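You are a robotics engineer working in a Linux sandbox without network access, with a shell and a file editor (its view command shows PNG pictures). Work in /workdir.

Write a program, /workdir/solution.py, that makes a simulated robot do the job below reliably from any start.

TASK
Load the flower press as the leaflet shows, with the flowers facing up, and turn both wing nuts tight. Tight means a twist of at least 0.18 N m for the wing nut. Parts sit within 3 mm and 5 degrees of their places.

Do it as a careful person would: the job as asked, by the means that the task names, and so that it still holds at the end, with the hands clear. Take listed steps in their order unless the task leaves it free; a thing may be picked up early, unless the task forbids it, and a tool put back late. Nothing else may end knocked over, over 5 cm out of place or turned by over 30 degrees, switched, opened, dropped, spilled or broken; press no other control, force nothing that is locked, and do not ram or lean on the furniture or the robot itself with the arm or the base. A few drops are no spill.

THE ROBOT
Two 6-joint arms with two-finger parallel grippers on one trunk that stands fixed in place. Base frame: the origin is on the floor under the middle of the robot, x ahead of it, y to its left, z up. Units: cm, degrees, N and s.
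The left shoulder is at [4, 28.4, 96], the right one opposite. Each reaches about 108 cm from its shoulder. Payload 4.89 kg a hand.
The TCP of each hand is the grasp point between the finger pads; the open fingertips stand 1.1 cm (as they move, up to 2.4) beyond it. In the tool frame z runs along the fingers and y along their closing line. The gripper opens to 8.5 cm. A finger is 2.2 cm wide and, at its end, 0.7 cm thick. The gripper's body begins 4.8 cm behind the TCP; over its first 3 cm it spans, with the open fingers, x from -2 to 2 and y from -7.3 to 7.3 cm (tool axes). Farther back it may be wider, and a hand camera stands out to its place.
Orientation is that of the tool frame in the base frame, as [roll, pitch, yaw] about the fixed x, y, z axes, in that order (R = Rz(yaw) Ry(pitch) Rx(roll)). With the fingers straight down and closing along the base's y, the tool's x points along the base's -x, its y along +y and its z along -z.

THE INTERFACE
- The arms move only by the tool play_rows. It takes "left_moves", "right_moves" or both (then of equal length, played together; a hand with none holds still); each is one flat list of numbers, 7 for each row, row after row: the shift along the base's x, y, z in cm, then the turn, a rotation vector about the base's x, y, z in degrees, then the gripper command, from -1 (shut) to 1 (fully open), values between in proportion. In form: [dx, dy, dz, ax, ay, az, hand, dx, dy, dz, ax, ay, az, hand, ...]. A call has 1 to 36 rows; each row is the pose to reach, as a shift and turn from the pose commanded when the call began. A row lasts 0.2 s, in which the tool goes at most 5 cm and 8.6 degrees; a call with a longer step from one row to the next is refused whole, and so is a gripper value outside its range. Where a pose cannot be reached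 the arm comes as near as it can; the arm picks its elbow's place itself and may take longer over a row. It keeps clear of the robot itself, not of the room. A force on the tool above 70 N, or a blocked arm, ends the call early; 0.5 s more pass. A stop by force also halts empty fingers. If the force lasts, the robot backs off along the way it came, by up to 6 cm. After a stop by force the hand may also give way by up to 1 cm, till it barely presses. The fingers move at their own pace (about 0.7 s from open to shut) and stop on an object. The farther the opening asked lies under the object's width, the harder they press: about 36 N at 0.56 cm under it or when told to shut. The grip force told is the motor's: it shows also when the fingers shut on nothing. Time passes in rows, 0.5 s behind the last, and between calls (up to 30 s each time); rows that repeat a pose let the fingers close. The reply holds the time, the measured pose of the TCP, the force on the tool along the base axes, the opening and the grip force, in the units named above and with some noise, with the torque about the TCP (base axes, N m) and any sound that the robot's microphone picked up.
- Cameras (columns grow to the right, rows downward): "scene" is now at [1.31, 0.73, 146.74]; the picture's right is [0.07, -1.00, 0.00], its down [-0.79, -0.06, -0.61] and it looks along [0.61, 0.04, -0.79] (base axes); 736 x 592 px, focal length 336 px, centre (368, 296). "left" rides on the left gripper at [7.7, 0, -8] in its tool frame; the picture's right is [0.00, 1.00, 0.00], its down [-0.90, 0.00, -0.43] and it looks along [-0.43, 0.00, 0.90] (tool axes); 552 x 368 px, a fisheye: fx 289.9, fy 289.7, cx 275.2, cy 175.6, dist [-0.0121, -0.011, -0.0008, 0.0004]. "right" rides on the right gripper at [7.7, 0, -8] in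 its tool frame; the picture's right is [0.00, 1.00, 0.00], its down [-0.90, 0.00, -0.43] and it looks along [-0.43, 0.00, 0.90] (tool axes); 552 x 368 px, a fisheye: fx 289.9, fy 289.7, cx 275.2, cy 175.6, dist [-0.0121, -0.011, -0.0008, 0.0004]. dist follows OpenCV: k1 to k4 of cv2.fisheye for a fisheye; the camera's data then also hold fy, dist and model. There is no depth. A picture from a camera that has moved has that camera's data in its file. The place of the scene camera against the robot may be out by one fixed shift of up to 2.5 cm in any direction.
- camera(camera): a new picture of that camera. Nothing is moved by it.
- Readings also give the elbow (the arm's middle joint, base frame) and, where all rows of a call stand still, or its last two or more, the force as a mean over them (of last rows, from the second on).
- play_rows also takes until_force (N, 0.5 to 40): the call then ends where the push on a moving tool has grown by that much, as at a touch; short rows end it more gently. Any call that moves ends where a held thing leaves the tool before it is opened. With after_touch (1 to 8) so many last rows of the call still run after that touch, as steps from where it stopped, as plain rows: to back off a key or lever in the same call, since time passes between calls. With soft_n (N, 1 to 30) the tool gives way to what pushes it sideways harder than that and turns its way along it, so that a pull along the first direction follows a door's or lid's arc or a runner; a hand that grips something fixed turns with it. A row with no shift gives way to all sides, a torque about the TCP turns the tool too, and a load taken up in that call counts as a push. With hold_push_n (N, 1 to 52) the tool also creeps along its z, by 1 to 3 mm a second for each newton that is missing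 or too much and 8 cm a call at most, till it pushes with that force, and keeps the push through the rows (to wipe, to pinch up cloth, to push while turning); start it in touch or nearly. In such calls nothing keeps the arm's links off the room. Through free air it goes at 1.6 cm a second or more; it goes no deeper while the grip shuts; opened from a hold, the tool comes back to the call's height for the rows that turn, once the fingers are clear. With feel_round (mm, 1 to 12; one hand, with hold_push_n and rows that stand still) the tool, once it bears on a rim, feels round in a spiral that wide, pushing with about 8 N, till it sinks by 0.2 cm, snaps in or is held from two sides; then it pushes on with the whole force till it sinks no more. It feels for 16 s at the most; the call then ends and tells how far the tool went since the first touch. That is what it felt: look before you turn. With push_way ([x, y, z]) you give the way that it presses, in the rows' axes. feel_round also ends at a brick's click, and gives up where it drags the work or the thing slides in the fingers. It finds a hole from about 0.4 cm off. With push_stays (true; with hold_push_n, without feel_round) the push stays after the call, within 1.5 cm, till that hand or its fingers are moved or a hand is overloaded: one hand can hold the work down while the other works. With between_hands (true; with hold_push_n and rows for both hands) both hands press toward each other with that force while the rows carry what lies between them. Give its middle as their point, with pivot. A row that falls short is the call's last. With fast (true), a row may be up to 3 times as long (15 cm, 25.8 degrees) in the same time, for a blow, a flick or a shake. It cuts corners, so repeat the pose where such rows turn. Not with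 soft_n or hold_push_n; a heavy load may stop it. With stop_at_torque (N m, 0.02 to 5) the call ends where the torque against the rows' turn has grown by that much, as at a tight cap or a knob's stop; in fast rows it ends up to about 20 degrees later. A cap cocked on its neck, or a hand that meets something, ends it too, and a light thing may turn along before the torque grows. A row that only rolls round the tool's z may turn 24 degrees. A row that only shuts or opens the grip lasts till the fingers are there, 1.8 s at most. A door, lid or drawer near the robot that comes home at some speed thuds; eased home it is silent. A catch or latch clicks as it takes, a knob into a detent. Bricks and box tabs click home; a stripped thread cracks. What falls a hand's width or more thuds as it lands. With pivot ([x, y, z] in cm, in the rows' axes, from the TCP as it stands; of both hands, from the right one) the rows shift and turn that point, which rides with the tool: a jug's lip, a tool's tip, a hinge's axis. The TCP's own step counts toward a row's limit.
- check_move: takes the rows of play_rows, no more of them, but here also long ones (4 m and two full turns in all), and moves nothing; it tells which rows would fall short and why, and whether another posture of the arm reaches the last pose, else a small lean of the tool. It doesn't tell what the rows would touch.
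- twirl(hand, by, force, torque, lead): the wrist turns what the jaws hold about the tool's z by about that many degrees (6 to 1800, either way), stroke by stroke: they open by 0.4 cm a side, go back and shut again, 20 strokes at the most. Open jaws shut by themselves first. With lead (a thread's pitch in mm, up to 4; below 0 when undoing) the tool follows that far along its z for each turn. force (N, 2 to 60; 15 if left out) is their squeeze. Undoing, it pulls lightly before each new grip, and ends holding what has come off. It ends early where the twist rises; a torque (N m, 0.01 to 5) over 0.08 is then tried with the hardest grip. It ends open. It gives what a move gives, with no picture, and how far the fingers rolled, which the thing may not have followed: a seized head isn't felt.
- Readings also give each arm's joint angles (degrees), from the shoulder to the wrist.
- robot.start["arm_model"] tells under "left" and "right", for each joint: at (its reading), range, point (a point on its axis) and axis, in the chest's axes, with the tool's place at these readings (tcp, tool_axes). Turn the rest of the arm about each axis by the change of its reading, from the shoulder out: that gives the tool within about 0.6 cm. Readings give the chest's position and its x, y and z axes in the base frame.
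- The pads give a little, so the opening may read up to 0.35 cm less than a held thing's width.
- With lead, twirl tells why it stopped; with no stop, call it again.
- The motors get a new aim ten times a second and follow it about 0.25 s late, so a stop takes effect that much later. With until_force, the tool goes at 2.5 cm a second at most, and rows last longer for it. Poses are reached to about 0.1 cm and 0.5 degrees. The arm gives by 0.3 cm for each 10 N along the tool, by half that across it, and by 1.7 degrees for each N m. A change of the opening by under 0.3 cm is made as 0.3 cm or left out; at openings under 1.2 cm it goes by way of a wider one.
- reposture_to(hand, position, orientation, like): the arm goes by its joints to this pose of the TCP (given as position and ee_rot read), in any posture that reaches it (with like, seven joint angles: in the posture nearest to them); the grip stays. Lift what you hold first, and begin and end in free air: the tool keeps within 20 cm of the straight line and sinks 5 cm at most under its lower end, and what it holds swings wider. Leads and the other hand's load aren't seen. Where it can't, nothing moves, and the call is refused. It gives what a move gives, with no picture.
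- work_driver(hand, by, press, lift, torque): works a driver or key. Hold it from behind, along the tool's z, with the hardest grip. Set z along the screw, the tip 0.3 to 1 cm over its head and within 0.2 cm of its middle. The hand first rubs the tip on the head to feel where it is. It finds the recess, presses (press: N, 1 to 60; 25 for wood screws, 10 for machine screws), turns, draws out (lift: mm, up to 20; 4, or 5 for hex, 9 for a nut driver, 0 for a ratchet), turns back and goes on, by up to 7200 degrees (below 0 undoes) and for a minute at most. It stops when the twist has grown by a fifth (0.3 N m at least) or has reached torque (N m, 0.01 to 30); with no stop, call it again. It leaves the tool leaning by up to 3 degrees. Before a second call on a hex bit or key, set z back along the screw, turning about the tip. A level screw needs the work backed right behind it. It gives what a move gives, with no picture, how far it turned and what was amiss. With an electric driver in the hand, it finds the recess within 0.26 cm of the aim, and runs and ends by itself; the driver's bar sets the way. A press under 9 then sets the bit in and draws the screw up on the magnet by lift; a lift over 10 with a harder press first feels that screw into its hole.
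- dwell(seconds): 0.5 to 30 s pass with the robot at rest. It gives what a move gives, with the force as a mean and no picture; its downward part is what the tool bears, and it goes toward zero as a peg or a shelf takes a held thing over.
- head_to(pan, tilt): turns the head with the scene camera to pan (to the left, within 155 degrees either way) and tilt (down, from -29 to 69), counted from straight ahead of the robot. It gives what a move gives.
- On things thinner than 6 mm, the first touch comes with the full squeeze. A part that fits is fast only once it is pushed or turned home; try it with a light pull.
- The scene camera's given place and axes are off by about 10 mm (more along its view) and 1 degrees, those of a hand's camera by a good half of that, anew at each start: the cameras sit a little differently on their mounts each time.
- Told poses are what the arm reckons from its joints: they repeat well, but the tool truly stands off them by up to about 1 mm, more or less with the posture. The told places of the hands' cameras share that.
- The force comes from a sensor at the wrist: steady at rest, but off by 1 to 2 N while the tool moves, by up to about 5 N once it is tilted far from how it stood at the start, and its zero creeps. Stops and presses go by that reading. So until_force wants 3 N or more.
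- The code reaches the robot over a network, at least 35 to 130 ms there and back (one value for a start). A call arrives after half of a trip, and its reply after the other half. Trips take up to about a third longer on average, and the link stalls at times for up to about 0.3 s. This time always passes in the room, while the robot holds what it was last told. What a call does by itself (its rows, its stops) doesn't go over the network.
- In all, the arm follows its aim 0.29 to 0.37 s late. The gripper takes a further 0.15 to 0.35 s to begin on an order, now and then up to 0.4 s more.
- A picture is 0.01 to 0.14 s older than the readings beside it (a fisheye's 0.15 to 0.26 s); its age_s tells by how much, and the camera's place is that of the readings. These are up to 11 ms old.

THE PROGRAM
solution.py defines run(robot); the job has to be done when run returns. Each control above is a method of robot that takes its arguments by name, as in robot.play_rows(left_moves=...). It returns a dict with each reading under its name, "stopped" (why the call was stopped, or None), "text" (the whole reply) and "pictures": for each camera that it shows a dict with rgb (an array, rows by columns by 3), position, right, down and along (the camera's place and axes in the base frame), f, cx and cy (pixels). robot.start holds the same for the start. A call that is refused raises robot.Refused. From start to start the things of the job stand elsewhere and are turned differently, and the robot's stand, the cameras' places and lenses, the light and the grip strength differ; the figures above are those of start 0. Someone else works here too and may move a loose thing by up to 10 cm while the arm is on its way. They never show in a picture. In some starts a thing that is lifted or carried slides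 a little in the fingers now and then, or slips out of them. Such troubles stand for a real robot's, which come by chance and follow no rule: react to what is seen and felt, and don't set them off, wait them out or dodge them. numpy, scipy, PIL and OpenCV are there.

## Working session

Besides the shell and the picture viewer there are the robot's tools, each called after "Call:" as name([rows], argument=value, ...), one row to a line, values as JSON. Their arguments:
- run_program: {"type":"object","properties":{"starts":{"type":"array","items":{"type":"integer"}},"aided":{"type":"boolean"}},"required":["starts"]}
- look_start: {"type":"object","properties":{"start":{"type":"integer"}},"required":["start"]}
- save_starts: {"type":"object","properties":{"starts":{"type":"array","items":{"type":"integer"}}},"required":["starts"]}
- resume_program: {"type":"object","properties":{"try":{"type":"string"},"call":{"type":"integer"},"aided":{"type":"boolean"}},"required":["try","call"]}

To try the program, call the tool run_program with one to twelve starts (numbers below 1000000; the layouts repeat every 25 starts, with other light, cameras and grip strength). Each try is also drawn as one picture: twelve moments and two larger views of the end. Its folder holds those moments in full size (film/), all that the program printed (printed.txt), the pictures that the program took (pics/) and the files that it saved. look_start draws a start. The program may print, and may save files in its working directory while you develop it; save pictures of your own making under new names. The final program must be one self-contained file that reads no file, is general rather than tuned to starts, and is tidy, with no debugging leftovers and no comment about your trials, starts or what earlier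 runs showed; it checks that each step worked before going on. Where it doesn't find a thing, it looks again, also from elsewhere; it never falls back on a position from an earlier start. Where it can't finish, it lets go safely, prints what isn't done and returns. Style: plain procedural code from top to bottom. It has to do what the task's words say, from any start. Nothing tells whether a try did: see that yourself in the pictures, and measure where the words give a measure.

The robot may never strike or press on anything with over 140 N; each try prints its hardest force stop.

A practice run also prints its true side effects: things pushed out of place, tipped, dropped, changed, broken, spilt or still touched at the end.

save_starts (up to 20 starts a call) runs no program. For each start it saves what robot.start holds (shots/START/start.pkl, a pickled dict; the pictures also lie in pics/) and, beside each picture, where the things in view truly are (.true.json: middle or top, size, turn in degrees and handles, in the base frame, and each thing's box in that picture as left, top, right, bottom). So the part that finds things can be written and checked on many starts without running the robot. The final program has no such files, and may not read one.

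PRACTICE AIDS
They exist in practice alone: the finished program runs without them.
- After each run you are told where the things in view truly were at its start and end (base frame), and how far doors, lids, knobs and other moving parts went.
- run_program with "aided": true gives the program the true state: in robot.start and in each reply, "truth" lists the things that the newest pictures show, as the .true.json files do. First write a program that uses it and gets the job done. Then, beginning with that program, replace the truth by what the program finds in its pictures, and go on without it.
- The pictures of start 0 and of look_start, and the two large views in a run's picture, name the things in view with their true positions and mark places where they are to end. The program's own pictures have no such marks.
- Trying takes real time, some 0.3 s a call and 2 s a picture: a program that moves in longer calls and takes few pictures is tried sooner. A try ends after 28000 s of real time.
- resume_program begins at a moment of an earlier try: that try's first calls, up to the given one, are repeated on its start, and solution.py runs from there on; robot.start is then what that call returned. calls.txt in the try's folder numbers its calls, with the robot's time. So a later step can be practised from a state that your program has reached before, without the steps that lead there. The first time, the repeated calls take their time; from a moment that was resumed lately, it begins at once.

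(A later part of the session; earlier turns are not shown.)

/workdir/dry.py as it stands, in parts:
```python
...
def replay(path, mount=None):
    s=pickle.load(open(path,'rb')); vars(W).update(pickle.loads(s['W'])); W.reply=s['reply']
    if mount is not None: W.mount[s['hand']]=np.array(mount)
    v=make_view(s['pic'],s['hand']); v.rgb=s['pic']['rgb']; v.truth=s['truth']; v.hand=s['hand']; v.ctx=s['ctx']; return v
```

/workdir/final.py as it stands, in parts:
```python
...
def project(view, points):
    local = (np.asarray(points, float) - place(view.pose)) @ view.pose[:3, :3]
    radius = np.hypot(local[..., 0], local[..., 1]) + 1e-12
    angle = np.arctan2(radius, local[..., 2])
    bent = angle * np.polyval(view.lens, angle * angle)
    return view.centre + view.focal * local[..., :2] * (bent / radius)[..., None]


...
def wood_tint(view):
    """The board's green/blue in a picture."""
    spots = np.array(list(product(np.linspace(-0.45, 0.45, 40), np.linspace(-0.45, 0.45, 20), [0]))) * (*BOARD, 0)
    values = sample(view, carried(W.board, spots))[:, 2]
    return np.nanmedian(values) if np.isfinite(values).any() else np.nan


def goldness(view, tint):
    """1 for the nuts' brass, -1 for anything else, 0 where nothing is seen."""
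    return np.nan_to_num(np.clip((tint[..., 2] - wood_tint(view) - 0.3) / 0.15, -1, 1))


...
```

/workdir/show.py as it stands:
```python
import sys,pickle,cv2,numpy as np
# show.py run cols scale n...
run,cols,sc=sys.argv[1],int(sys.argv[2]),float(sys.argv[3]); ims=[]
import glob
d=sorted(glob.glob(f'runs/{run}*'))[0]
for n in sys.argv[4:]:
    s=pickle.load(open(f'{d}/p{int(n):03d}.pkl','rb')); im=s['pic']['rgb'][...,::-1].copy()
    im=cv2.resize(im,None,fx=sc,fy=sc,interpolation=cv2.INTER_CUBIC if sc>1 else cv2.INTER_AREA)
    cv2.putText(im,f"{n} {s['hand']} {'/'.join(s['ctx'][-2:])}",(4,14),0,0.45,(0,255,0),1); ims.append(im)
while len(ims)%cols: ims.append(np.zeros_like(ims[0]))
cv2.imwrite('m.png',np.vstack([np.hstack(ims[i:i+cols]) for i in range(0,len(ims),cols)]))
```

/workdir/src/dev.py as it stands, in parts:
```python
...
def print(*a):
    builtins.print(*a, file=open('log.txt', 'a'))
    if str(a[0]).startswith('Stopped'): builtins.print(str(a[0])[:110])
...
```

Call:
run_program(starts=[312,313,314,315,316,317,318,319,320,321,322,336])

```text
start 312: the program ran to its end; ended at 1332 s after 578 calls; force stops 0; side effects: none; picture: runs/045_start312/film.png
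truly, at the start (base frame, cm): press base middle [69.4, 12.8, 78.2], turned -20.0 degrees; pink flower blotter middle [43.4, 20.1, 76.2], turned -45.0 degrees; plain blotter middle [49.3, 26.0, 76.2], turned -45.0 degrees; blue flower blotter middle [86.8, -11.4, 76.2], turned -45.0 degrees; plain blotter middle [37.5, 14.1, 76.2], turned -45.0 degrees; yellow flower blotter middle [55.3, 32.0, 76.3], turned -45.0 degrees; plain blotter middle [92.8, -5.5, 76.3], turned -45.0 degrees; press plate middle [80.9, -17.4, 76.6], turned -45.0 degrees; washer middle [72.5, -20.1, 75.9], turned -45.0 degrees; washer middle [78.1, -25.8, 75.9], turned -45.0 degrees; wing nut middle [69.3, -3.9, 75.8], turned -89.0 degrees; wing nut middle [59.8, 6.0, 75.8], turned -9.0 degrees; stencil wallet middle [77.4, 49.9, 90.7], turned -135.0 degrees; flower pressing board middle [65.1, 4.3, 75.1], turned -45.0 degrees; grey silicone mat middle [72.9, 8.9, 74.1], turned -135.0 degrees; flower press leaflet middle [91.5, 19.4, 87.4], turned -45.0 degrees
truly, at the end (base frame, cm): press base middle [70.2, 13.3, 78.2], turned -25.0 degrees; pink flower blotter middle [70.3, 13.3, 77.1], turned -25.0 degrees; plain blotter middle [70.3, 13.3, 77.5], turned -25.0 degrees; blue flower blotter middle [70.4, 13.3, 77.9], turned -25.0 degrees; plain blotter middle [70.2, 13.3, 78.2], turned -25.0 degrees; yellow flower blotter middle [70.3, 13.3, 78.6], turned -25.0 degrees; plain blotter middle [70.4, 13.3, 79.0], turned -25.0 degrees; press plate middle [70.4, 13.3, 79.8], turned -25.0 degrees; washer middle [62.9, 16.6, 80.5], turned 177.0 degrees; washer middle [77.5, 10.0, 80.5], turned -139.0 degrees; wing nut middle [63.0, 16.6, 81.6], turned -77.0 degrees; wing nut middle [77.5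, 9.9, 81.6], turned 85.0 degrees; cling film box middle [67.8, 60.1, 93.1], turned -135.0 degrees; transfer tape roll middle [70.1, 72.0, 90.7], turned -135.0 degrees; baking paper roll middle [72.2, 57.4, 88.7], turned -135.0 degrees; grey woven basket middle [74.5, 61.4, 85.8], turned -135.0 degrees

start 313: the program ran to its end; ended at 1410 s after 619 calls; force stops 0; side effects: none; picture: runs/045_start313/film.png
truly, at the start (base frame, cm): press base middle [75.9, 0.9, 78.2], turned 101.0 degrees; pink flower blotter middle [46.9, 16.6, 76.2], turned -45.0 degrees; plain blotter middle [52.9, 22.5, 76.2], turned -45.0 degrees; blue flower blotter middle [90.4, -15.0, 76.2], turned -45.0 degrees; plain blotter middle [41.0, 10.6, 76.2], turned -45.0 degrees; yellow flower blotter middle [58.8, 28.4, 76.3], turned -45.0 degrees; plain blotter middle [96.3, -9.0, 76.3], turned -45.0 degrees; press plate middle [84.4, -20.9, 76.6], turned -45.0 degrees; washer middle [76.0, -23.7, 75.9], turned -45.0 degrees; washer middle [81.7, -29.3, 75.9], turned -45.0 degrees; wing nut middle [68.5, -8.2, 75.7], turned -59.0 degrees; wing nut middle [62.7, -5.9, 75.7], turned -72.0 degrees; stencil wallet middle [81.0, 46.4, 90.7], turned -135.0 degrees; grey silicone mat middle [76.4, 5.4, 74.1], turned -135.0 degrees; flower pressing board middle [68.6, 0.7, 75.1], turned -45.0 degrees; baking paper roll middle [75.7, 53.8, 88.8], turned -135.0 degrees
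truly, at the end (base frame, cm): press base middle [76.1, 1.0, 78.2], turned 98.0 degrees; pink flower blotter middle [76.1, 1.1, 77.0], turned -82.0 degrees; plain blotter middle [76.1, 1.0, 77.4], turned -82.0 degrees; blue flower blotter middle [76.1, 1.1, 77.8], turned -83.0 degrees; plain blotter middle [76.1, 1.0, 78.2], turned -82.0 degrees; yellow flower blotter middle [76.0, 1.0, 78.6], turned -82.0 degrees; plain blotter middle [76.1, 1.0, 79.0], turned -82.0 degrees; press plate middle [76.0, 1.0, 79.8], turned -82.0 degrees; washer middle [74.9, 8.9, 80.5], turned 119.0 degrees; washer middle [77.2, -6.9, 80.5], turned -135.0 degrees; wing nut middle [77.2, -6.9, 81.5], turned -154.0 degrees; wing nut middle [74.9, 8.9, 81.6], turned 40.0 degrees; cling film box middle [71.4, 56.5, 93.1], turned -135.0 degrees; transfer tape roll middle [73.7, 68.5, 90.7], turned -135.0 degrees; baking paper roll middle [75.8, 53.9, 88.7], turned -135.0 degrees

start 314: the program ran to its end; ended at 1362 s after 593 calls; force stops 0; side effects: none; picture: runs/045_start314/film.png
truly, at the start (base frame, cm): press base middle [66.3, -33.0, 78.2], turned -91.0 degrees; pink flower blotter middle [49.9, -6.5, 76.2], turned -90.0 degrees; plain blotter middle [58.3, -6.5, 76.2], turned -90.0 degrees; blue flower blotter middle [58.3, -59.5, 76.2], turned -90.0 degrees; plain blotter middle [41.5, -6.5, 76.2], turned -90.0 degrees; yellow flower blotter middle [66.7, -6.5, 76.3], turned -90.0 degrees; plain blotter middle [66.7, -59.5, 76.3], turned -90.0 degrees; press plate middle [49.9, -59.5, 76.6], turned -90.0 degrees; washer middle [42.0, -55.5, 75.9], turned -90.0 degrees; washer middle [42.0, -63.5, 75.9], turned -90.0 degrees; wing nut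 middle [56.5, -41.8, 75.8], turned -171.0 degrees; wing nut middle [55.5, -27.9, 75.8], turned -118.0 degrees; flower pressing board middle [54.0, -33.0, 75.1], turned -90.0 degrees; grey silicone mat middle [62.8, -35.2, 74.1], turned 180.0 degrees; large blue mat middle [45.5, -86.0, 74.0], turned 174.0 degrees; cling film box middle [95.4, 4.5, 93.2], turned -180.0 degrees
truly, at the end (base frame, cm): press base middle [66.6, -32.6, 78.2], turned -93.0 degrees; pink flower blotter middle [66.6, -32.6, 77.1], turned -93.0 degrees; plain blotter middle [66.7, -32.6, 77.5], turned -93.0 degrees; blue flower blotter middle [66.7, -32.7, 77.9], turned -93.0 degrees; plain blotter middle [66.6, -32.6, 78.3], turned -93.0 degrees; yellow flower blotter middle [66.7, -32.6, 78.7], turned -93.0 degrees; plain blotter middle [66.7, -32.5, 79.0], turned -93.0 degrees; press plate middle [66.5, -32.5, 79.8], turned -93.0 degrees; washer middle [67.0, -24.6, 80.5], turned 139.0 degrees; washer middle [66.2, -40.6, 80.5], turned -176.0 degrees; wing nut middle [67.0, -24.6, 81.6], turned -121.0 degrees; wing nut middle [66.2, -40.6, 81.6], turned -137.0 degrees

start 315: the program ran to its end; ended at 1260 s after 570 calls; force stops 0; side effects: none; picture: runs/045_start315/film.png
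truly, at the start (base frame, cm): press base middle [64.9, 14.1, 78.2], turned 57.0 degrees; pink flower blotter middle [43.4, 20.1, 76.2], turned -45.0 degrees; plain blotter middle [49.4, 26.0, 76.2], turned -45.0 degrees; blue flower blotter middle [86.8, -11.5, 76.2], turned -45.0 degrees; plain blotter middle [37.5, 14.1, 76.2], turned -45.0 degrees; yellow flower blotter middle [55.3, 32.0, 76.3], turned -45.0 degrees; plain blotter middle [92.8, -5.5, 76.3], turned -45.0 degrees; press plate middle [80.9, -17.4, 76.6], turned -45.0 degrees; washer middle [72.5, -20.2, 75.9], turned -45.0 degrees; washer middle [78.1, -25.8, 75.9], turned -45.0 degrees; wing nut middle [65.8, -0.7, 75.8], turned 59.0 degrees; wing nut middle [64.8, -7.0, 75.7], turned -99.0 degrees; stencil wallet middle [77.5, 49.9, 90.7], turned -135.0 degrees; flower press leaflet middle [91.6, 19.4, 87.4], turned -45.0 degrees; olive craft mat middle [85.7, 35.2, 74.0], turned -135.0 degrees; grey silicone mat middle [72.9, 8.9, 74.1], turned -135.0 degrees
truly, at the end (base frame, cm): press base middle [65.6, 14.7, 78.2], turned 54.0 degrees; pink flower blotter middle [65.8, 14.7, 77.0], turned -126.0 degrees; plain blotter middle [65.7, 14.6, 78.2], turned -126.0 degrees; blue flower blotter middle [65.6, 14.7, 77.8], turned -126.0 degrees; plain blotter middle [65.7, 14.8, 77.4], turned -126.0 degrees; yellow flower blotter middle [65.7, 14.7, 78.6], turned -126.0 degrees; plain blotter middle [65.8, 14.7, 79.0], turned -126.0 degrees; press plate middle [65.8, 14.7, 79.8], turned -126.0 degrees; washer middle [70.4, 21.1, 80.6], turned 79.0 degrees; washer middle [60.9, 8.2, 80.5], turned -60.0 degrees; wing nut middle [60.9, 8.2, 81.5], turned -98.0 degrees; wing nut middle [70.3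, 21.1, 81.6], turned 91.0 degrees; cling film box middle [67.8, 60.0, 93.1], turned -135.0 degrees; transfer tape roll middle [70.2, 72.0, 90.7], turned -135.0 degrees; baking paper roll middle [72.2, 57.4, 88.7], turned -135.0 degrees; grey woven basket middle [74.6, 61.4, 85.8], turned -135.0 degrees

start 316: the program ran to its end; ended at 1303 s after 574 calls; force stops 0; side effects: none; picture: runs/045_start316/film.png
truly, at the start (base frame, cm): press base middle [54.7, -32.6, 78.2], turned -14.0 degrees; pink flower blotter middle [44.9, -11.5, 76.2], turned -90.0 degrees; plain blotter middle [53.3, -11.5, 76.2], turned -90.0 degrees; blue flower blotter middle [53.3, -64.5, 76.2], turned -90.0 degrees; plain blotter middle [36.5, -11.5, 76.2], turned -90.0 degrees; yellow flower blotter middle [61.7, -11.5, 76.3], turned -90.0 degrees; plain blotter middle [61.7, -64.5, 76.3], turned -90.0 degrees; press plate middle [44.9, -64.5, 76.6], turned -90.0 degrees; washer middle [37.0, -60.5, 75.9], turned -90.0 degrees; washer middle [37.0, -68.5, 75.9], turned -90.0 degrees; wing nut middle [51.2, -42.7, 75.8], turned -163.0 degrees; wing nut middle [43.9, -44.6, 75.7], turned -128.0 degrees; flower pressing board middle [49.0, -38.0, 75.1], turned -90.0 degrees; cling film box middle [90.4, -0.5, 93.2], turned -180.0 degrees; grey silicone mat middle [57.8, -40.2, 74.1], turned 180.0 degrees; stencil wallet middle [90.0, -14.5, 90.7], turned -180.0 degrees
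truly, at the end (base frame, cm): press base middle [55.7, -33.2, 78.2], turned -22.0 degrees; pink flower blotter middle [55.7, -33.2, 77.0], turned -22.0 degrees; plain blotter middle [55.7, -33.2, 77.4], turned -22.0 degrees; blue flower blotter middle [55.8, -33.2, 77.8], turned -22.0 degrees; plain blotter middle [55.8, -33.1, 78.2], turned -22.0 degrees; yellow flower blotter middle [55.6, -33.2, 78.6], turned -22.0 degrees; plain blotter middle [55.8, -33.3, 79.0], turned -21.0 degrees; press plate middle [55.8, -33.2, 79.8], turned -22.0 degrees; washer middle [48.3, -30.2, 80.5], turned 6.0 degrees; washer middle [63.1, -36.1, 80.5], turned 72.0 degrees; wing nut middle [48.2, -30.2, 81.5], turned -124.0 degrees; wing nut middle [63.1, -36.1, 81.6], turned 86.0 degrees

start 317: the program ran to its end; ended at 1223 s after 553 calls; force stops 0; side effects: none; picture: runs/045_start317/film.png
truly, at the start (base frame, cm): press base middle [50.2, -33.5, 78.2], turned 36.0 degrees; pink flower blotter middle [39.9, -11.5, 76.2], turned -90.0 degrees; plain blotter middle [48.3, -11.5, 76.2], turned -90.0 degrees; blue flower blotter middle [48.3, -64.5, 76.2], turned -90.0 degrees; plain blotter middle [31.5, -11.5, 76.2], turned -90.0 degrees; yellow flower blotter middle [56.7, -11.5, 76.3], turned -90.0 degrees; plain blotter middle [56.7, -64.5, 76.3], turned -90.0 degrees; press plate middle [39.9, -64.5, 76.6], turned -90.0 degrees; washer middle [32.0, -60.5, 75.9], turned -90.0 degrees; washer middle [32.0, -68.5, 75.9], turned -90.0 degrees; wing nut middle [36.5, -33.0, 75.9], turned -90.0 degrees; wing nut middle [42.5, -46.1, 75.8], turned 39.0 degrees; flower pressing board middle [44.0, -38.0, 75.1], turned -90.0 degrees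; grey silicone mat middle [52.8, -40.2, 74.1], turned 180.0 degrees; cling film box middle [85.4, -0.5, 93.2], turned -180.0 degrees; stencil wallet middle [85.0, -14.5, 90.7], turned -180.0 degrees
truly, at the end (base frame, cm): press base middle [49.9, -33.9, 78.2], turned 34.0 degrees; pink flower blotter middle [49.9, -33.9, 77.0], turned -146.0 degrees; plain blotter middle [50.0, -33.9, 77.4], turned -146.0 degrees; blue flower blotter middle [49.9, -34.0, 77.8], turned -146.0 degrees; plain blotter middle [50.0, -33.9, 79.0], turned -146.0 degrees; yellow flower blotter middle [50.0, -33.9, 78.6], turned -146.0 degrees; plain blotter middle [49.9, -33.9, 78.2], turned -146.0 degrees; press plate middle [50.0, -34.0, 79.8], turned -146.0 degrees; washer middle [56.5, -29.4, 80.5], turned 56.0 degrees; washer middle [43.3, -38.4, 80.5], turned -170.0 degrees; wing nut middle [43.3, -38.4, 81.5], turned -151.0 degrees; wing nut middle [56.5, -29.4, 81.6], turned -126.0 degrees

start 318: the program ran to its end; ended at 1330 s after 591 calls; force stops 0; side effects: none; picture: runs/045_start318/film.png
truly, at the start (base frame, cm): press base middle [49.0, -38.0, 78.2], turned -90.0 degrees; pink flower blotter middle [39.9, -11.5, 76.2], turned -90.0 degrees; plain blotter middle [48.3, -11.5, 76.2], turned -90.0 degrees; blue flower blotter middle [48.3, -64.5, 76.2], turned -90.0 degrees; plain blotter middle [31.5, -11.5, 76.2], turned -90.0 degrees; yellow flower blotter middle [56.7, -11.5, 76.3], turned -90.0 degrees; plain blotter middle [56.7, -64.5, 76.3], turned -90.0 degrees; press plate middle [39.9, -64.5, 76.6], turned -90.0 degrees; washer middle [32.0, -60.5, 75.9], turned -90.0 degrees; washer middle [32.0, -68.5, 75.9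], turned -90.0 degrees; wing nut middle [35.8, -39.1, 75.7], turned -2.0 degrees; wing nut middle [40.5, -33.6, 75.8], turned 28.0 degrees; large blue mat middle [35.5, -91.0, 74.0], turned 174.0 degrees; cling film box middle [85.4, -0.5, 93.2], turned -180.0 degrees; stencil wallet middle [85.0, -14.5, 90.7], turned -180.0 degrees; baking paper roll middle [86.5, -5.5, 88.8], turned -180.0 degrees
truly, at the end (base frame, cm): press base middle [49.0, -38.1, 78.2], turned -91.0 degrees; pink flower blotter middle [49.0, -38.1, 77.0], turned -91.0 degrees; plain blotter middle [49.0, -38.1, 77.4], turned -91.0 degrees; blue flower blotter middle [48.9, -38.1, 77.8], turned -91.0 degrees; plain blotter middle [49.0, -38.1, 79.0], turned -91.0 degrees; yellow flower blotter middle [49.0, -38.2, 78.6], turned -91.0 degrees; plain blotter middle [49.0, -38.1, 78.2], turned -91.0 degrees; press plate middle [49.0, -38.1, 79.8], turned -91.0 degrees; washer middle [49.2, -30.1, 80.5], turned -69.0 degrees; washer middle [48.8, -46.1, 80.5], turned -69.0 degrees; wing nut middle [49.1, -30.1, 81.6], turned -139.0 degrees; wing nut middle [48.8, -46.1, 81.6], turned 75.0 degrees

start 319: the program ran to its end; ended at 1756 s after 737 calls; force stops 0; side effects: none; picture: runs/045_start319/film.png
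truly, at the start (base frame, cm): press base middle [51.9, -39.2, 78.2], turned 142.0 degrees; pink flower blotter middle [39.9, -6.5, 76.2], turned -90.0 degrees; plain blotter middle [48.3, -6.5, 76.2], turned -90.0 degrees; blue flower blotter middle [48.3, -59.5, 76.2], turned -90.0 degrees; plain blotter middle [31.5, -6.5, 76.2], turned -90.0 degrees; yellow flower blotter middle [56.7, -6.5, 76.3], turned -90.0 degrees; plain blotter middle [56.7, -59.5, 76.3], turned -90.0 degrees; press plate middle [39.9, -59.5, 76.6], turned -90.0 degrees; washer middle [32.0, -55.5, 75.9], turned -90.0 degrees; washer middle [32.0, -63.5, 75.9], turned -90.0 degrees; wing nut middle [35.9, -31.4, 75.7], turned -177.0 degrees; wing nut middle [42.1, -25.7, 75.8], turned -45.0 degrees; flower press leaflet middle [73.5, -41.0, 87.4], turned -90.0 degrees; large blue mat middle [63.0, -76.3, 74.0], turned 177.0 degrees; grey silicone mat middle [52.8, -35.3, 74.1], turned 180.0 degrees; flower pressing board middle [44.0, -33.0, 75.1], turned -90.0 degrees
truly, at the end (base frame, cm): press base middle [51.8, -38.9, 78.2], turned 145.0 degrees; pink flower blotter middle [51.8, -38.8, 77.0], turned -36.0 degrees; plain blotter middle [51.8, -38.8, 78.2], turned -36.0 degrees; blue flower blotter middle [51.8, -38.8, 77.8], turned -35.0 degrees; plain blotter middle [51.8, -38.8, 77.4], turned -35.0 degrees; yellow flower blotter middle [51.8, -38.9, 78.6], turned -36.0 degrees; plain blotter middle [51.8, -38.9, 79.0], turned -36.0 degrees; press plate middle [51.7, -38.8, 79.8], turned -35.0 degrees; washer middle [45.3, -34.2, 80.5], turned -13.0 degrees; washer middle [58.4, -43.5, 80.5], turned 123.0 degrees; wing nut middle [45.2, -21.5, 75.7], turned -135.0 degrees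; wing nut middle [47.5, -23.1, 75.7], turned 63.0 degrees
Stopped: it got no further. Not done: screwing a nut on, screwing a nut on, tightening a nut, tightening a nut

start 320: the program ran to its end; ended at 1335 s after 574 calls; force stops 0; side effects: none; picture: runs/045_start320/film.png
truly, at the start (base frame, cm): press base middle [68.6, 7.8, 78.2], turned -45.0 degrees; pink flower blotter middle [43.4, 20.1, 76.2], turned -45.0 degrees; plain blotter middle [49.3, 26.0, 76.2], turned -45.0 degrees; blue flower blotter middle [86.8, -11.4, 76.2], turned -45.0 degrees; plain blotter middle [37.5, 14.2, 76.2], turned -45.0 degrees; yellow flower blotter middle [55.3, 32.0, 76.3], turned -45.0 degrees; plain blotter middle [92.8, -5.5, 76.3], turned -45.0 degrees; press plate middle [80.9, -17.4, 76.6], turned -45.0 degrees; washer middle [72.5, -20.1, 75.9], turned -45.0 degrees; washer middle [78.1, -25.8, 75.9], turned -45.0 degrees; wing nut middle [56.2, 2.5, 75.9], turned -45.0 degrees; wing nut middle [61.9, 0.1, 75.7], turned 136.0 degrees; stencil wallet middle [77.4, 49.9, 90.7], turned -135.0 degrees; grey silicone mat middle [72.9, 8.9, 74.1], turned -135.0 degrees; flower pressing board middle [65.1, 4.3, 75.1], turned -45.0 degrees; flower press leaflet middle [91.5, 19.4, 87.4], turned -45.0 degrees
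truly, at the end (base frame, cm): press base middle [68.4, 7.3, 78.2], turned -52.0 degrees; pink flower blotter middle [68.2, 7.4, 77.0], turned -52.0 degrees; plain blotter middle [68.3, 7.3, 78.2], turned -52.0 degrees; blue flower blotter middle [68.4, 7.4, 77.8], turned -52.0 degrees; plain blotter middle [68.3, 7.4, 77.4], turned -52.0 degrees; yellow flower blotter middle [68.3, 7.3, 78.6], turned -52.0 degrees; plain blotter middle [68.3, 7.3, 79.0], turned -52.0 degrees; press plate middle [68.3, 7.3, 79.8], turned -52.0 degrees; washer middle [63.5, 13.6, 80.5], turned 179.0 degrees; washer middle [73.4, 1.1, 80.5], turned -164.0 degrees; wing nut middle [73.4, 1.1, 81.6], turned -146.0 degrees; wing nut middle [63.4, 13.6, 81.6], turned -87.0 degrees; cling film box middle [67.8, 60.1, 93.1], turned -135.0 degrees; transfer tape roll middle [70.2, 72.0, 90.7], turned -135.0 degrees; baking paper roll middle [72.2, 57.4, 88.7], turned -135.0 degrees; grey woven basket middle [74.5, 61.4, 85.8], turned -135.0 degrees

start 321: the program ran to its end; ended at 1337 s after 596 calls; force stops 0; side effects: none; picture: runs/045_start321/film.png
truly, at the start (base frame, cm): press base middle [64.2, 12.3, 78.2], turned -138.0 degrees; pink flower blotter middle [47.0, 16.5, 76.2], turned -45.0 degrees; plain blotter middle [52.9, 22.5, 76.2], turned -45.0 degrees; blue flower blotter middle [90.4, -15.0, 76.2], turned -45.0 degrees; plain blotter middle [41.0, 10.6, 76.2], turned -45.0 degrees; yellow flower blotter middle [58.8, 28.4, 76.3], turned -45.0 degrees; plain blotter middle [96.3, -9.1, 76.3], turned -45.0 degrees; press plate middle [84.4, -20.9, 76.6], turned -45.0 degrees; washer middle [76.0, -23.7, 75.9], turned -45.0 degrees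; washer middle [81.7, -29.3, 75.9], turned -45.0 degrees; wing nut middle [69.7, -6.4, 75.7], turned -1.0 degrees; wing nut middle [67.1, 0.4, 75.8], turned -118.0 degrees; flower pressing board middle [68.6, 0.7, 75.1], turned -45.0 degrees; grey silicone mat middle [76.4, 5.4, 74.1], turned -135.0 degrees; stencil wallet middle [81.0, 46.3, 90.7], turned -135.0 degrees
truly, at the end (base frame, cm): press base middle [64.8, 12.4, 78.2], turned -138.0 degrees; pink flower blotter middle [64.8, 12.4, 77.0], turned 42.0 degrees; plain blotter middle [64.7, 12.4, 78.2], turned 42.0 degrees; blue flower blotter middle [64.8, 12.5, 77.8], turned 42.0 degrees; plain blotter middle [64.8, 12.5, 77.4], turned 42.0 degrees; yellow flower blotter middle [64.7, 12.4, 78.6], turned 42.0 degrees; plain blotter middle [64.7, 12.5, 79.0], turned 42.0 degrees; press plate middle [64.8, 12.5, 79.8], turned 42.0 degrees; washer middle [58.8, 7.1, 80.5], turned -117.0 degrees; washer middle [70.7, 17.8, 80.5], turned 13.0 degrees; wing nut middle [70.7, 17.7, 81.6], turned 96.0 degrees; wing nut middle [58.8, 7.1, 81.5], turned 90.0 degrees; cling film box middle [71.4, 56.5, 93.1], turned -135.0 degrees; transfer tape roll middle [73.7, 68.5, 90.6], turned -135.0 degrees; baking paper roll middle [75.8, 53.9, 88.7], turned -135.0 degrees

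start 322: the program ran to its end; ended at 1416 s after 605 calls; force stops 0; side effects: none; picture: runs/045_start322/film.png
truly, at the start (base frame, cm): press base middle [81.7, 1.1, 78.2], turned 124.0 degrees; pink flower blotter middle [50.5, 13.0, 76.2], turned -45.0 degrees; plain blotter middle [56.4, 19.0, 76.2], turned -45.0 degrees; blue flower blotter middle [93.9, -18.5, 76.2], turned -45.0 degrees; plain blotter middle [44.5, 7.1, 76.2], turned -45.0 degrees; yellow flower blotter middle [62.4, 24.9, 76.3], turned -45.0 degrees; plain blotter middle [99.8, -12.6, 76.3], turned -45.0 degrees; press plate middle [88.0, -24.5, 76.6], turned -45.0 degrees; washer middle [79.6, -27.2, 75.9], turned -45.0 degrees; washer middle [85.2, -32.9, 75.9], turned -45.0 degrees; wing nut middle [74.8, -9.4, 75.8], turned -98.0 degrees; wing nut middle [68.5, 2.6, 75.8], turned 131.0 degrees; flower pressing board middle [72.1, -2.8, 75.1], turned -45.0 degrees; grey silicone mat middle [80.0, 1.9, 74.1], turned -135.0 degrees
truly, at the end (base frame, cm): press base middle [81.5, 0.8, 78.2], turned 123.0 degrees; pink flower blotter middle [81.4, 0.8, 77.1], turned -57.0 degrees; plain blotter middle [81.5, 0.7, 78.2], turned -57.0 degrees; blue flower blotter middle [81.4, 0.8, 77.8], turned -57.0 degrees; plain blotter middle [81.4, 0.7, 77.4], turned -57.0 degrees; yellow flower blotter middle [81.6, 0.8, 78.6], turned -57.0 degrees; plain blotter middle [81.5, 0.8, 79.0], turned -58.0 degrees; press plate middle [81.4, 0.7, 79.8], turned -57.0 degrees; washer middle [85.7, -6.0, 80.5], turned -123.0 degrees; wing nut middle [77.2, 7.5, 81.6], turned 93.0 degrees; wing nut middle [85.8, -6.0, 81.6], turned -55.0 degrees; cling film box middle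 [74.9, 53.0, 93.1], turned -135.0 degrees; transfer tape roll middle [77.2, 64.9, 90.7], turned -135.0 degrees

start 336: the program ran to its end; ended at 1295 s after 586 calls; force stops 0; side effects: none; picture: runs/045_start336/film.png
truly, at the start (base frame, cm): press base middle [72.1, 25.5, 78.2], turned -45.0 degrees; pink flower blotter middle [46.9, 37.8, 76.2], turned -45.0 degrees; plain blotter middle [52.9, 43.7, 76.2], turned -45.0 degrees; blue flower blotter middle [90.4, 6.2, 76.2], turned -45.0 degrees; plain blotter middle [41.0, 31.8, 76.2], turned -45.0 degrees; yellow flower blotter middle [58.8, 49.6, 76.3], turned -45.0 degrees; plain blotter middle [96.3, 12.2, 76.3], turned -45.0 degrees; press plate middle [84.4, 0.3, 76.6], turned -45.0 degrees; washer middle [76.0, -2.5, 75.9], turned -45.0 degrees; washer middle [81.7, -8.1, 75.9], turned -45.0 degrees; wing nut middle [65.0, 16.0, 75.7], turned -17.0 degrees; wing nut middle [68.4, 19.0, 75.8], turned 45.0 degrees; flower pressing board middle [68.6, 21.9, 75.1], turned -45.0 degrees; grey silicone mat middle [76.4, 26.6, 74.1], turned -135.0 degrees; stencil wallet middle [81.0, 67.6, 90.7], turned -135.0 degrees; flower press leaflet middle [95.1, 37.1, 87.4], turned -45.0 degrees
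truly, at the end (base frame, cm): press base middle [72.0, 25.2, 78.2], turned -48.0 degrees; pink flower blotter middle [72.1, 25.3, 77.0], turned -48.0 degrees; plain blotter middle [72.0, 25.2, 77.4], turned -48.0 degrees; blue flower blotter middle [72.0, 25.2, 77.8], turned -48.0 degrees; plain blotter middle [72.1, 25.2, 78.2], turned -48.0 degrees; yellow flower blotter middle [72.0, 25.1, 78.6], turned -47.0 degrees; plain blotter middle [72.0, 25.2, 79.0], turned -48.0 degrees; press plate middle [72.1, 25.1, 79.8], turned -48.0 degrees; washer middle [66.7, 31.1, 80.5], turned 109.0 degrees; washer middle [77.4, 19.3, 80.5], turned -70.0 degrees; wing nut middle [77.4, 19.3, 81.6], turned 84.0 degrees; wing nut middle [66.7, 31.1, 81.6], turned 109.0 degrees; cling film box middle [71.4, 77.7, 93.1], turned -135.0 degrees; baking paper roll middle [75.8, 75.1, 88.7], turned -135.0 degrees; stencil wallet middle [81.1, 67.7, 90.6], turned -135.0 degrees
```

```bash
cd /workdir && awk '/fit_washer 1 -> True/{p=1} p{print}' runs/045_start319/log.txt | grep -v "find_small\|recover rec" | cut -c1-170 | head -120
```

```text
[265 p66] fit_washer 1 -> True at 589.7
[273 p69] nut_pose [35.78, -32.4, 75.68] y-175.17 t88.9 mid[35.69, -31.46, 75.7] roll -20 q0.66 no truth
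[273 p69] plan_standing 4.9 right goal [40.98, -23.97, 75.28] y-30.00 t22.0
[279 p69] take right nut w0.97 f18.6 tilt 20 q[11.0, 5.0, 0.0, 152.0, 166.0, 108.0, 124.0]
[286 p69] start_nut -1 -> False at 643.0
[293 p72] nut_pose [42.04, -24.14, 76.98] y-43.74 t39.2 mid[41.65, -24.58, 76.25] roll 2 q0.48 no truth
[293 p72] start_nut -1 -> False at 662.0
[302 p76] nut_pose [42.07, -24.16, 76.97] y-44.08 t39.8 mid[41.66, -24.6, 76.25] roll 1 q0.48 no truth
[308 p76] shove nut to [44.4, -20.91, 76.97] y-44.08 t39.8
[308 p76] start_nut -1 -> False at 701.9
[317 p80] start_nut -1 -> False at 723.4
[327 p84] nut_pose [44.83, -20.98, 75.57] y-47.06 t18.5 mid[44.82, -21.27, 76.46] roll -13 q0.44 no truth
[333 p84] shove nut to [44.86, -21.03, 75.57] y-47.06 t18.5
[333 p84] start_nut -1 -> False at 763.5
[342 p88] start_nut -1 -> False at 784.9
[367 p99] nut_pose [43.86, -21.56, 76.39] y138.85 t59.8 mid[44.39, -20.94, 75.92] roll 1 q0.47 no truth
[373 p99] shove nut to [43.86, -21.52, 76.39] y138.85 t59.8
[373 p99] start_nut -1 -> False at 862.8
[398 p110] nut_pose [44.28, -20.84, 76.62] y155.67 t45.7 mid[44.55, -20.23, 75.96] roll 1 q0.46 no truth
[404 p110] shove nut to [44.6, -21.05, 76.62] y155.67 t45.7
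[404 p110] start_nut -1 -> False at 936.9
[428 p121] nut_pose [45.26, -20.07, 76.49] y-41.16 t51.0 mid[44.77, -20.6, 75.9] roll -2 q0.39 no truth
[435 p121] shove nut to [41.58, -21.74, 76.49] y-41.16 t51.0
[435 p121] start_nut -1 -> False at 1009.5
[460 p132] nut_pose [45.22, -20.25, 76.56] y-38.77 t49.5 mid[44.77, -20.81, 75.95] roll -0 q0.45 no truth
[466 p132] shove nut to [45.55, -20.31, 76.56] y-38.77 t49.5
[466 p132] start_nut -1 -> False at 1083.8
[491 p143] nut_pose [44.45, -21.07, 76.52] y113.18 t53.2 mid[45.12, -20.74, 75.96] roll 4 q0.46 no truth
[497 p143] shove nut to [44.58, -21.04, 76.52] y113.18 t53.2
[497 p143] start_nut -1 -> False at 1163.4
[521 p154] start_nut -1 -> False at 1219.8
[546 p165] nut_pose [44.48, -20.68, 76.44] y115.22 t65.0 mid[45.24, -20.3, 76.04] roll 3 q0.44 no truth
[552 p165] shove nut to [44.68, -20.66, 76.44] y115.22 t65.0
[552 p165] start_nut -1 -> False at 1298.8
[577 p176] nut_pose [44.77, -20.29, 76.5] y134.92 t47.9 mid[45.3, -19.83, 75.87] roll -4 q0.52 no truth
[583 p176] shove nut to [44.89, -20.33, 76.5] y134.92 t47.9
[583 p176] start_nut -1 -> False at 1375.6
[608 p187] nut_pose [44.8, -20.96, 76.46] y157.23 t50.7 mid[45.09, -20.29, 75.87] roll -0 q0.48 no truth
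[614 p187] shove nut to [44.82, -20.94, 76.46] y157.23 t50.7
[614 p187] start_nut -1 -> False at 1454.1
[639 p198] nut_pose [45.46, -21.34, 76.36] y175.43 t52.1 mid[45.5, -20.6, 75.78] roll 2 q0.48 no truth
[645 p198] shove nut to [45.75, -21.03, 76.36] y175.43 t52.1
[645 p198] start_nut -1 -> False at 1533.7
[670 p209] nut_pose [46.9, -19.39, 75.79] y-1.15 t85.1 mid[46.91, -20.33, 75.87] roll -20 q0.62 no truth
[670 p209] plan_standing 1.6 right goal [40.98, -23.97, 75.28] y-30.00 t22.0
[679 p209] take right nut w0.97 f21.2 tilt 17 q[2.0, 15.0, 0.0, 127.0, 131.0, 77.0, -60.0]
[685 p209] start_nut -1 -> False at 1623.7
[692 p212] nut_pose [41.07, -23.87, 75.01] y148.80 t0.0 mid[41.07, -23.87, 75.95] roll 0 q0.95 no truth
[692 p212] plan_threading (np.float64(1.0458237694920394), 'right', 202.5)
[698 p212] shove nut to [44.71, -22.22, 75.0] y148.80 t0.0
[698 p212] start_nut -1 -> False at 1663.5
[720 p222] nut_pose [46.67, -20.94, 75.57] y-104.67 t82.7 mid[45.76, -20.72, 75.68] roll -6 q0.47 no truth
[727 p222] shove nut to [49.91, -23.24, 75.57] y-104.67 t82.7
[727 p222] start_nut -1 -> False at 1730.9
[736 p226] nut_pose [46.66, -22.7, 75.74] y63.24 t89.1 mid[47.51, -23.12, 75.75] roll -17 q0.56 no truth
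[736 p226] start_nut -1 -> False at 1751.7
Stopped: it got no further. Not done: screwing a nut on, screwing a nut on, tightening a nut, tightening a nut, tightening a nut.
[737 p226] real time 3201 cpu 112
```

```bash
cd /workdir && for s in 312 313 314 315 316 317 318 320 321 322 336; do echo "== $s $(grep -c 'Trying' runs/045_start$s/log.txt) $(grep -c 'shove' runs/045_start$s/log.txt)"; grep -E "Trying|NOTE|shove" runs/045_start$s/log.txt | cut -c1-130; grep -B1 "tighten.*True" runs/045_start$s/log.txt | grep turn_nut | awk '{printf "%s ", $8}'; echo; done
```

```text
== 312 0 0
T0.41 T0.35 T0.4 
== 313 1 2
Trying again: stopped in row 3 (right hand): the held thing left the tool; the commanded pose is now the measured one
[327 p77] shove nut to [63.25, -7.99, 75.51] y127.91 t75.8
[342 p81] shove nut to [61.64, -5.25, 75.71] y23.76 t89.8
T0.36 T0.35 T0.38 
== 314 1 0
Trying again: stopped in row 18 (right hand): the held thing left the tool; the commanded pose is now the measured one
T0.43 T0.41 T0.45 
== 315 1 0
Trying again: the plain layer does not lie on the stack
T0.35 T0.35 T0.37 
== 316 0 0
T0.39 T0.39 T0.38 
== 317 0 0
T0.4 T0.38 T0.4 
== 318 2 0
Trying again: stopped in row 3 (right hand): the held thing left the tool; the commanded pose is now the measured one
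Trying again: stopped in row 8 (right hand): the held thing left the tool; the commanded pose is now the measured one
T0.36 T0.36 T0.35 
== 320 0 0
T0.35 T0.43 T0.38 
== 321 1 0
Trying again: stopped in row 9 (right hand): the held thing left the tool; the commanded pose is now the measured one
T0.45 T0.38 T0.44 
== 322 4 0
Trying again: stopped in row 18 (right hand): the held thing left the tool; the commanded pose is now the measured one
Trying again: stopped in row 3 (right hand): the held thing left the tool; the commanded pose is now the measured one
Trying again: stopped in row 3 (right hand): the held thing left the tool; the commanded pose is now the measured one
Trying again: stopped in row 22 (right hand): the held thing left the tool; the commanded pose is now the measured one
T0.43 T0.37 T0.38 
== 336 0 1
[262 p62] shove nut to [68.67, 15.64, 75.64] y44.31 t88.3
T0.37 T0.37 T0.41 
```

```bash
cd /workdir && grep -n "find_small" runs/045_start319/log.txt | head -8 | cut -c1-220; python show.py 045_start319 3 1.0 67 68 69 70 71 72 77 82 83
```

```text
39:[193 p51] find_small [('washer', [31.9, -63.6, 75.6]), ('washer', [31.9, -55.5, 75.6]), ('nut', [36.0, -31.4, 74.7])]
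46:[216 p56] find_small [('washer', [31.9, -63.6, 75.6]), ('nut', [36.0, -31.4, 74.7])]
54:[241 p61] find_small [('nut', [36.0, -31.4, 74.7]), ('washer', [58.3, -43.5, 80.5])]
61:[265 p66] find_small [('nut', [36.0, -31.4, 74.7])]
66:[286 p69] find_small [('nut', [41.0, -24.0, 75.0])]
69:[295 p73] find_small [('nut', [41.8, -24.4, 74.7])]
73:[310 p77] find_small [('nut', [45.0, -34.7, 74.7]), ('nut', [44.4, -20.2, 74.7])]
75:[319 p81] find_small [('nut', [44.4, -20.2, 74.7])]
```

View /workdir/m.png

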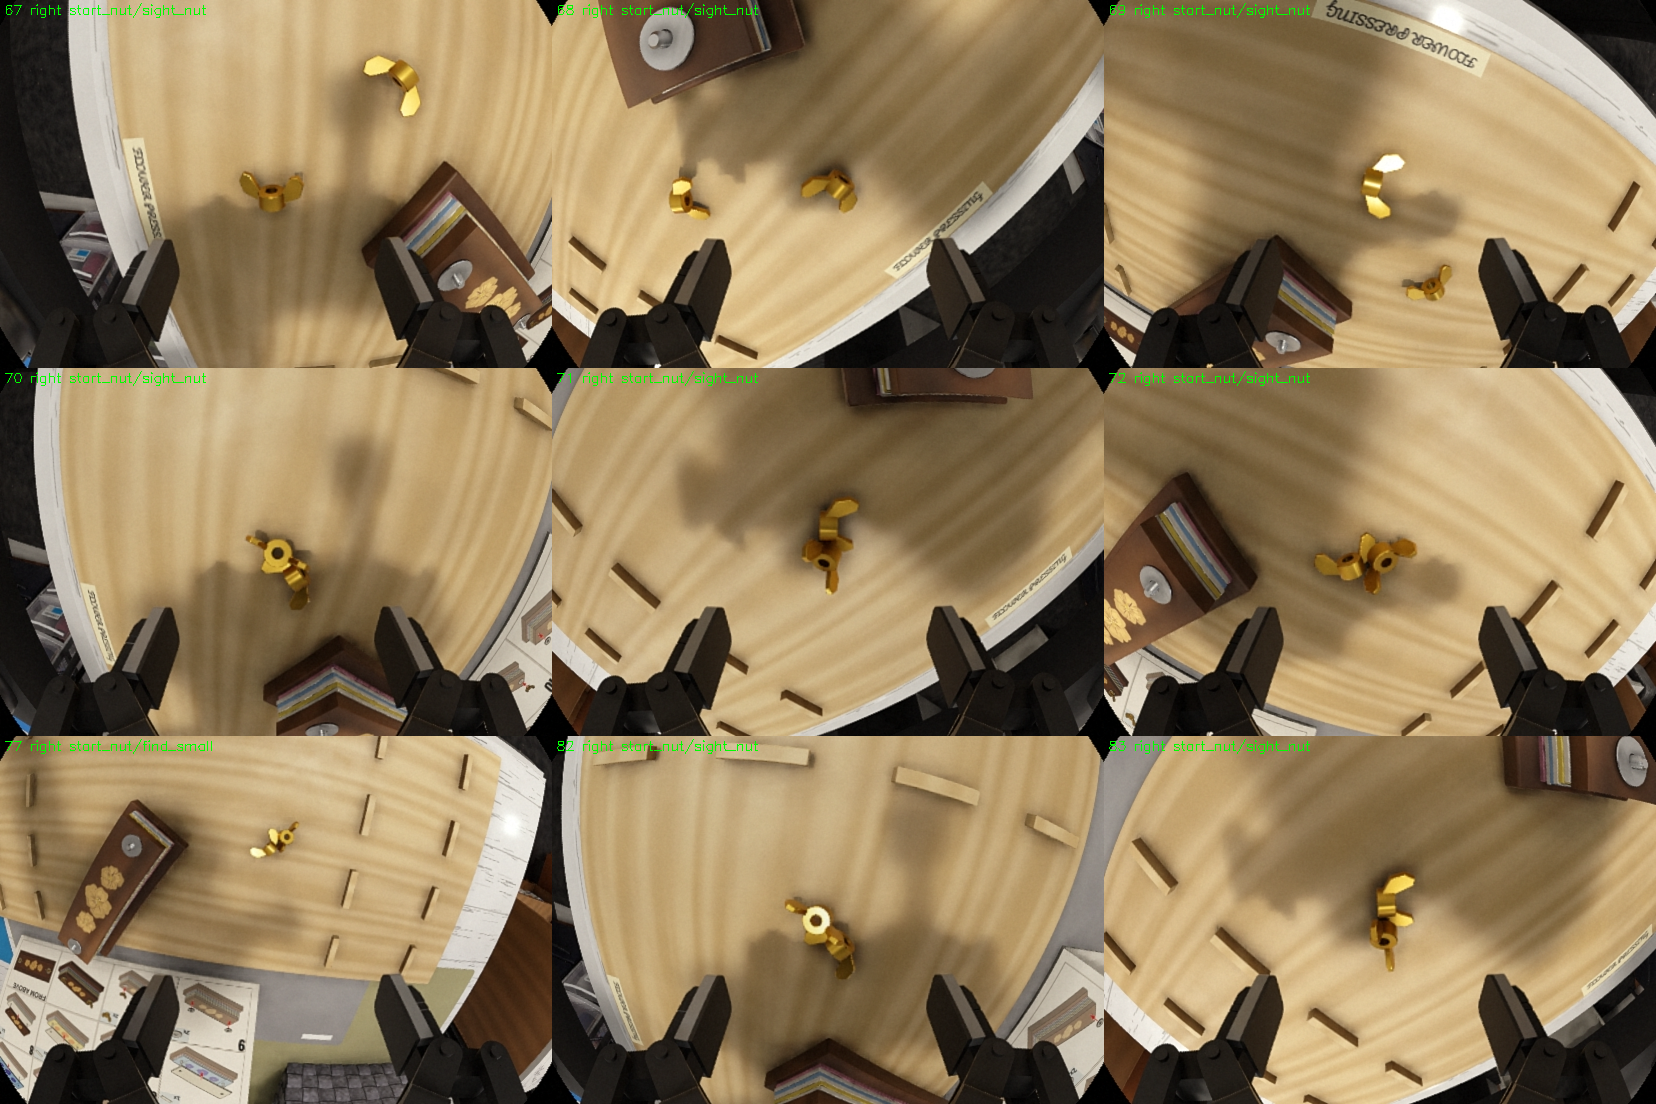

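```bash
cd /workdir && cat > /tmp/a.py <<'EOF'
exec(open('dry.py').read())
ims=[]
for n,pt in ((51,(42.1,-25.7,75.8)),(51,(35.9,-31.4,75.8)),(67,(42.1,-25.7,75.8)),(69,(35.9,-31.4,75.8)),(77,(44.4,-20.2,75.8)),(82,(44.4,-20.2,75.8))):
    v=replay(f'runs/045_start319/p{n:03d}.pkl'); c=project(v,np.array(pt)); print(n,v.ctx,c, 'wood',wood_tint(v))
    x,y=np.clip(c.astype(int),45,(552-45,368-45)); cut=v.rgb[y-45:y+45,x-45:x+45]; g=goldness(v,v.tint[y-45:y+45,x-45:x+45])
    br=cut.reshape(-1,3); br=br[np.argsort(-br.astype(int).sum(1))][:200:25]; print(br.tolist())
    ims.append(np.vstack([cv2.resize(cut[...,::-1],None,fx=3,fy=3,interpolation=0),cv2.resize(np.dstack([(g*127+128).astype(np.uint8)]*3),None,fx=3,fy=3,interpolation=0)]))
cv2.imwrite('m.png',np.hstack(ims))
EOF
python /tmp/a.py; cp m.png m2.png; python show.py 045_start319 1 1.5 51
```

```text
51 ['fit_washer', 'find_small'] [139.78511832 -51.18391307] wood 0.3375562
[[226, 217, 183], [223, 214, 180], [223, 212, 177], [221, 210, 177], [219, 208, 175], [220, 206, 167], [209, 198, 169], [206, 192, 161]]
51 ['fit_washer', 'find_small'] [145.20470358  23.47776224] wood 0.3375562
[[226, 217, 183], [224, 212, 178], [247, 226, 132], [213, 203, 172], [213, 196, 158], [211, 190, 151], [210, 189, 151], [209, 189, 151]]
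67 ['start_nut', 'sight_nut'] [398.56790746  85.83931703] wood 0.3486542
[[255, 250, 176], [255, 244, 160], [255, 242, 153], [255, 240, 147], [254, 238, 144], [254, 236, 140], [255, 236, 136], [254, 236, 133]]
69 ['start_nut', 'sight_nut'] [274.88620013 188.85644691] wood 0.34055403
[[255, 255, 255], [255, 255, 254], [255, 255, 253], [255, 255, 251], [255, 255, 250], [255, 255, 249], [255, 255, 247], [254, 254, 248]]
77 ['start_nut', 'find_small'] [281.88908986 106.60803388] wood 0.3337293
[[255, 255, 213], [253, 250, 198], [254, 248, 183], [246, 232, 176], [246, 226, 151], [247, 230, 135], [246, 228, 125], [244, 216, 113]]
82 ['start_nut', 'sight_nut'] [276.63390576 188.58854774] wood 0.36165398
[[251, 249, 215], [247, 244, 210], [245, 243, 208], [246, 239, 207], [245, 236, 206], [251, 242, 185], [248, 241, 181], [247, 239, 174]]
```

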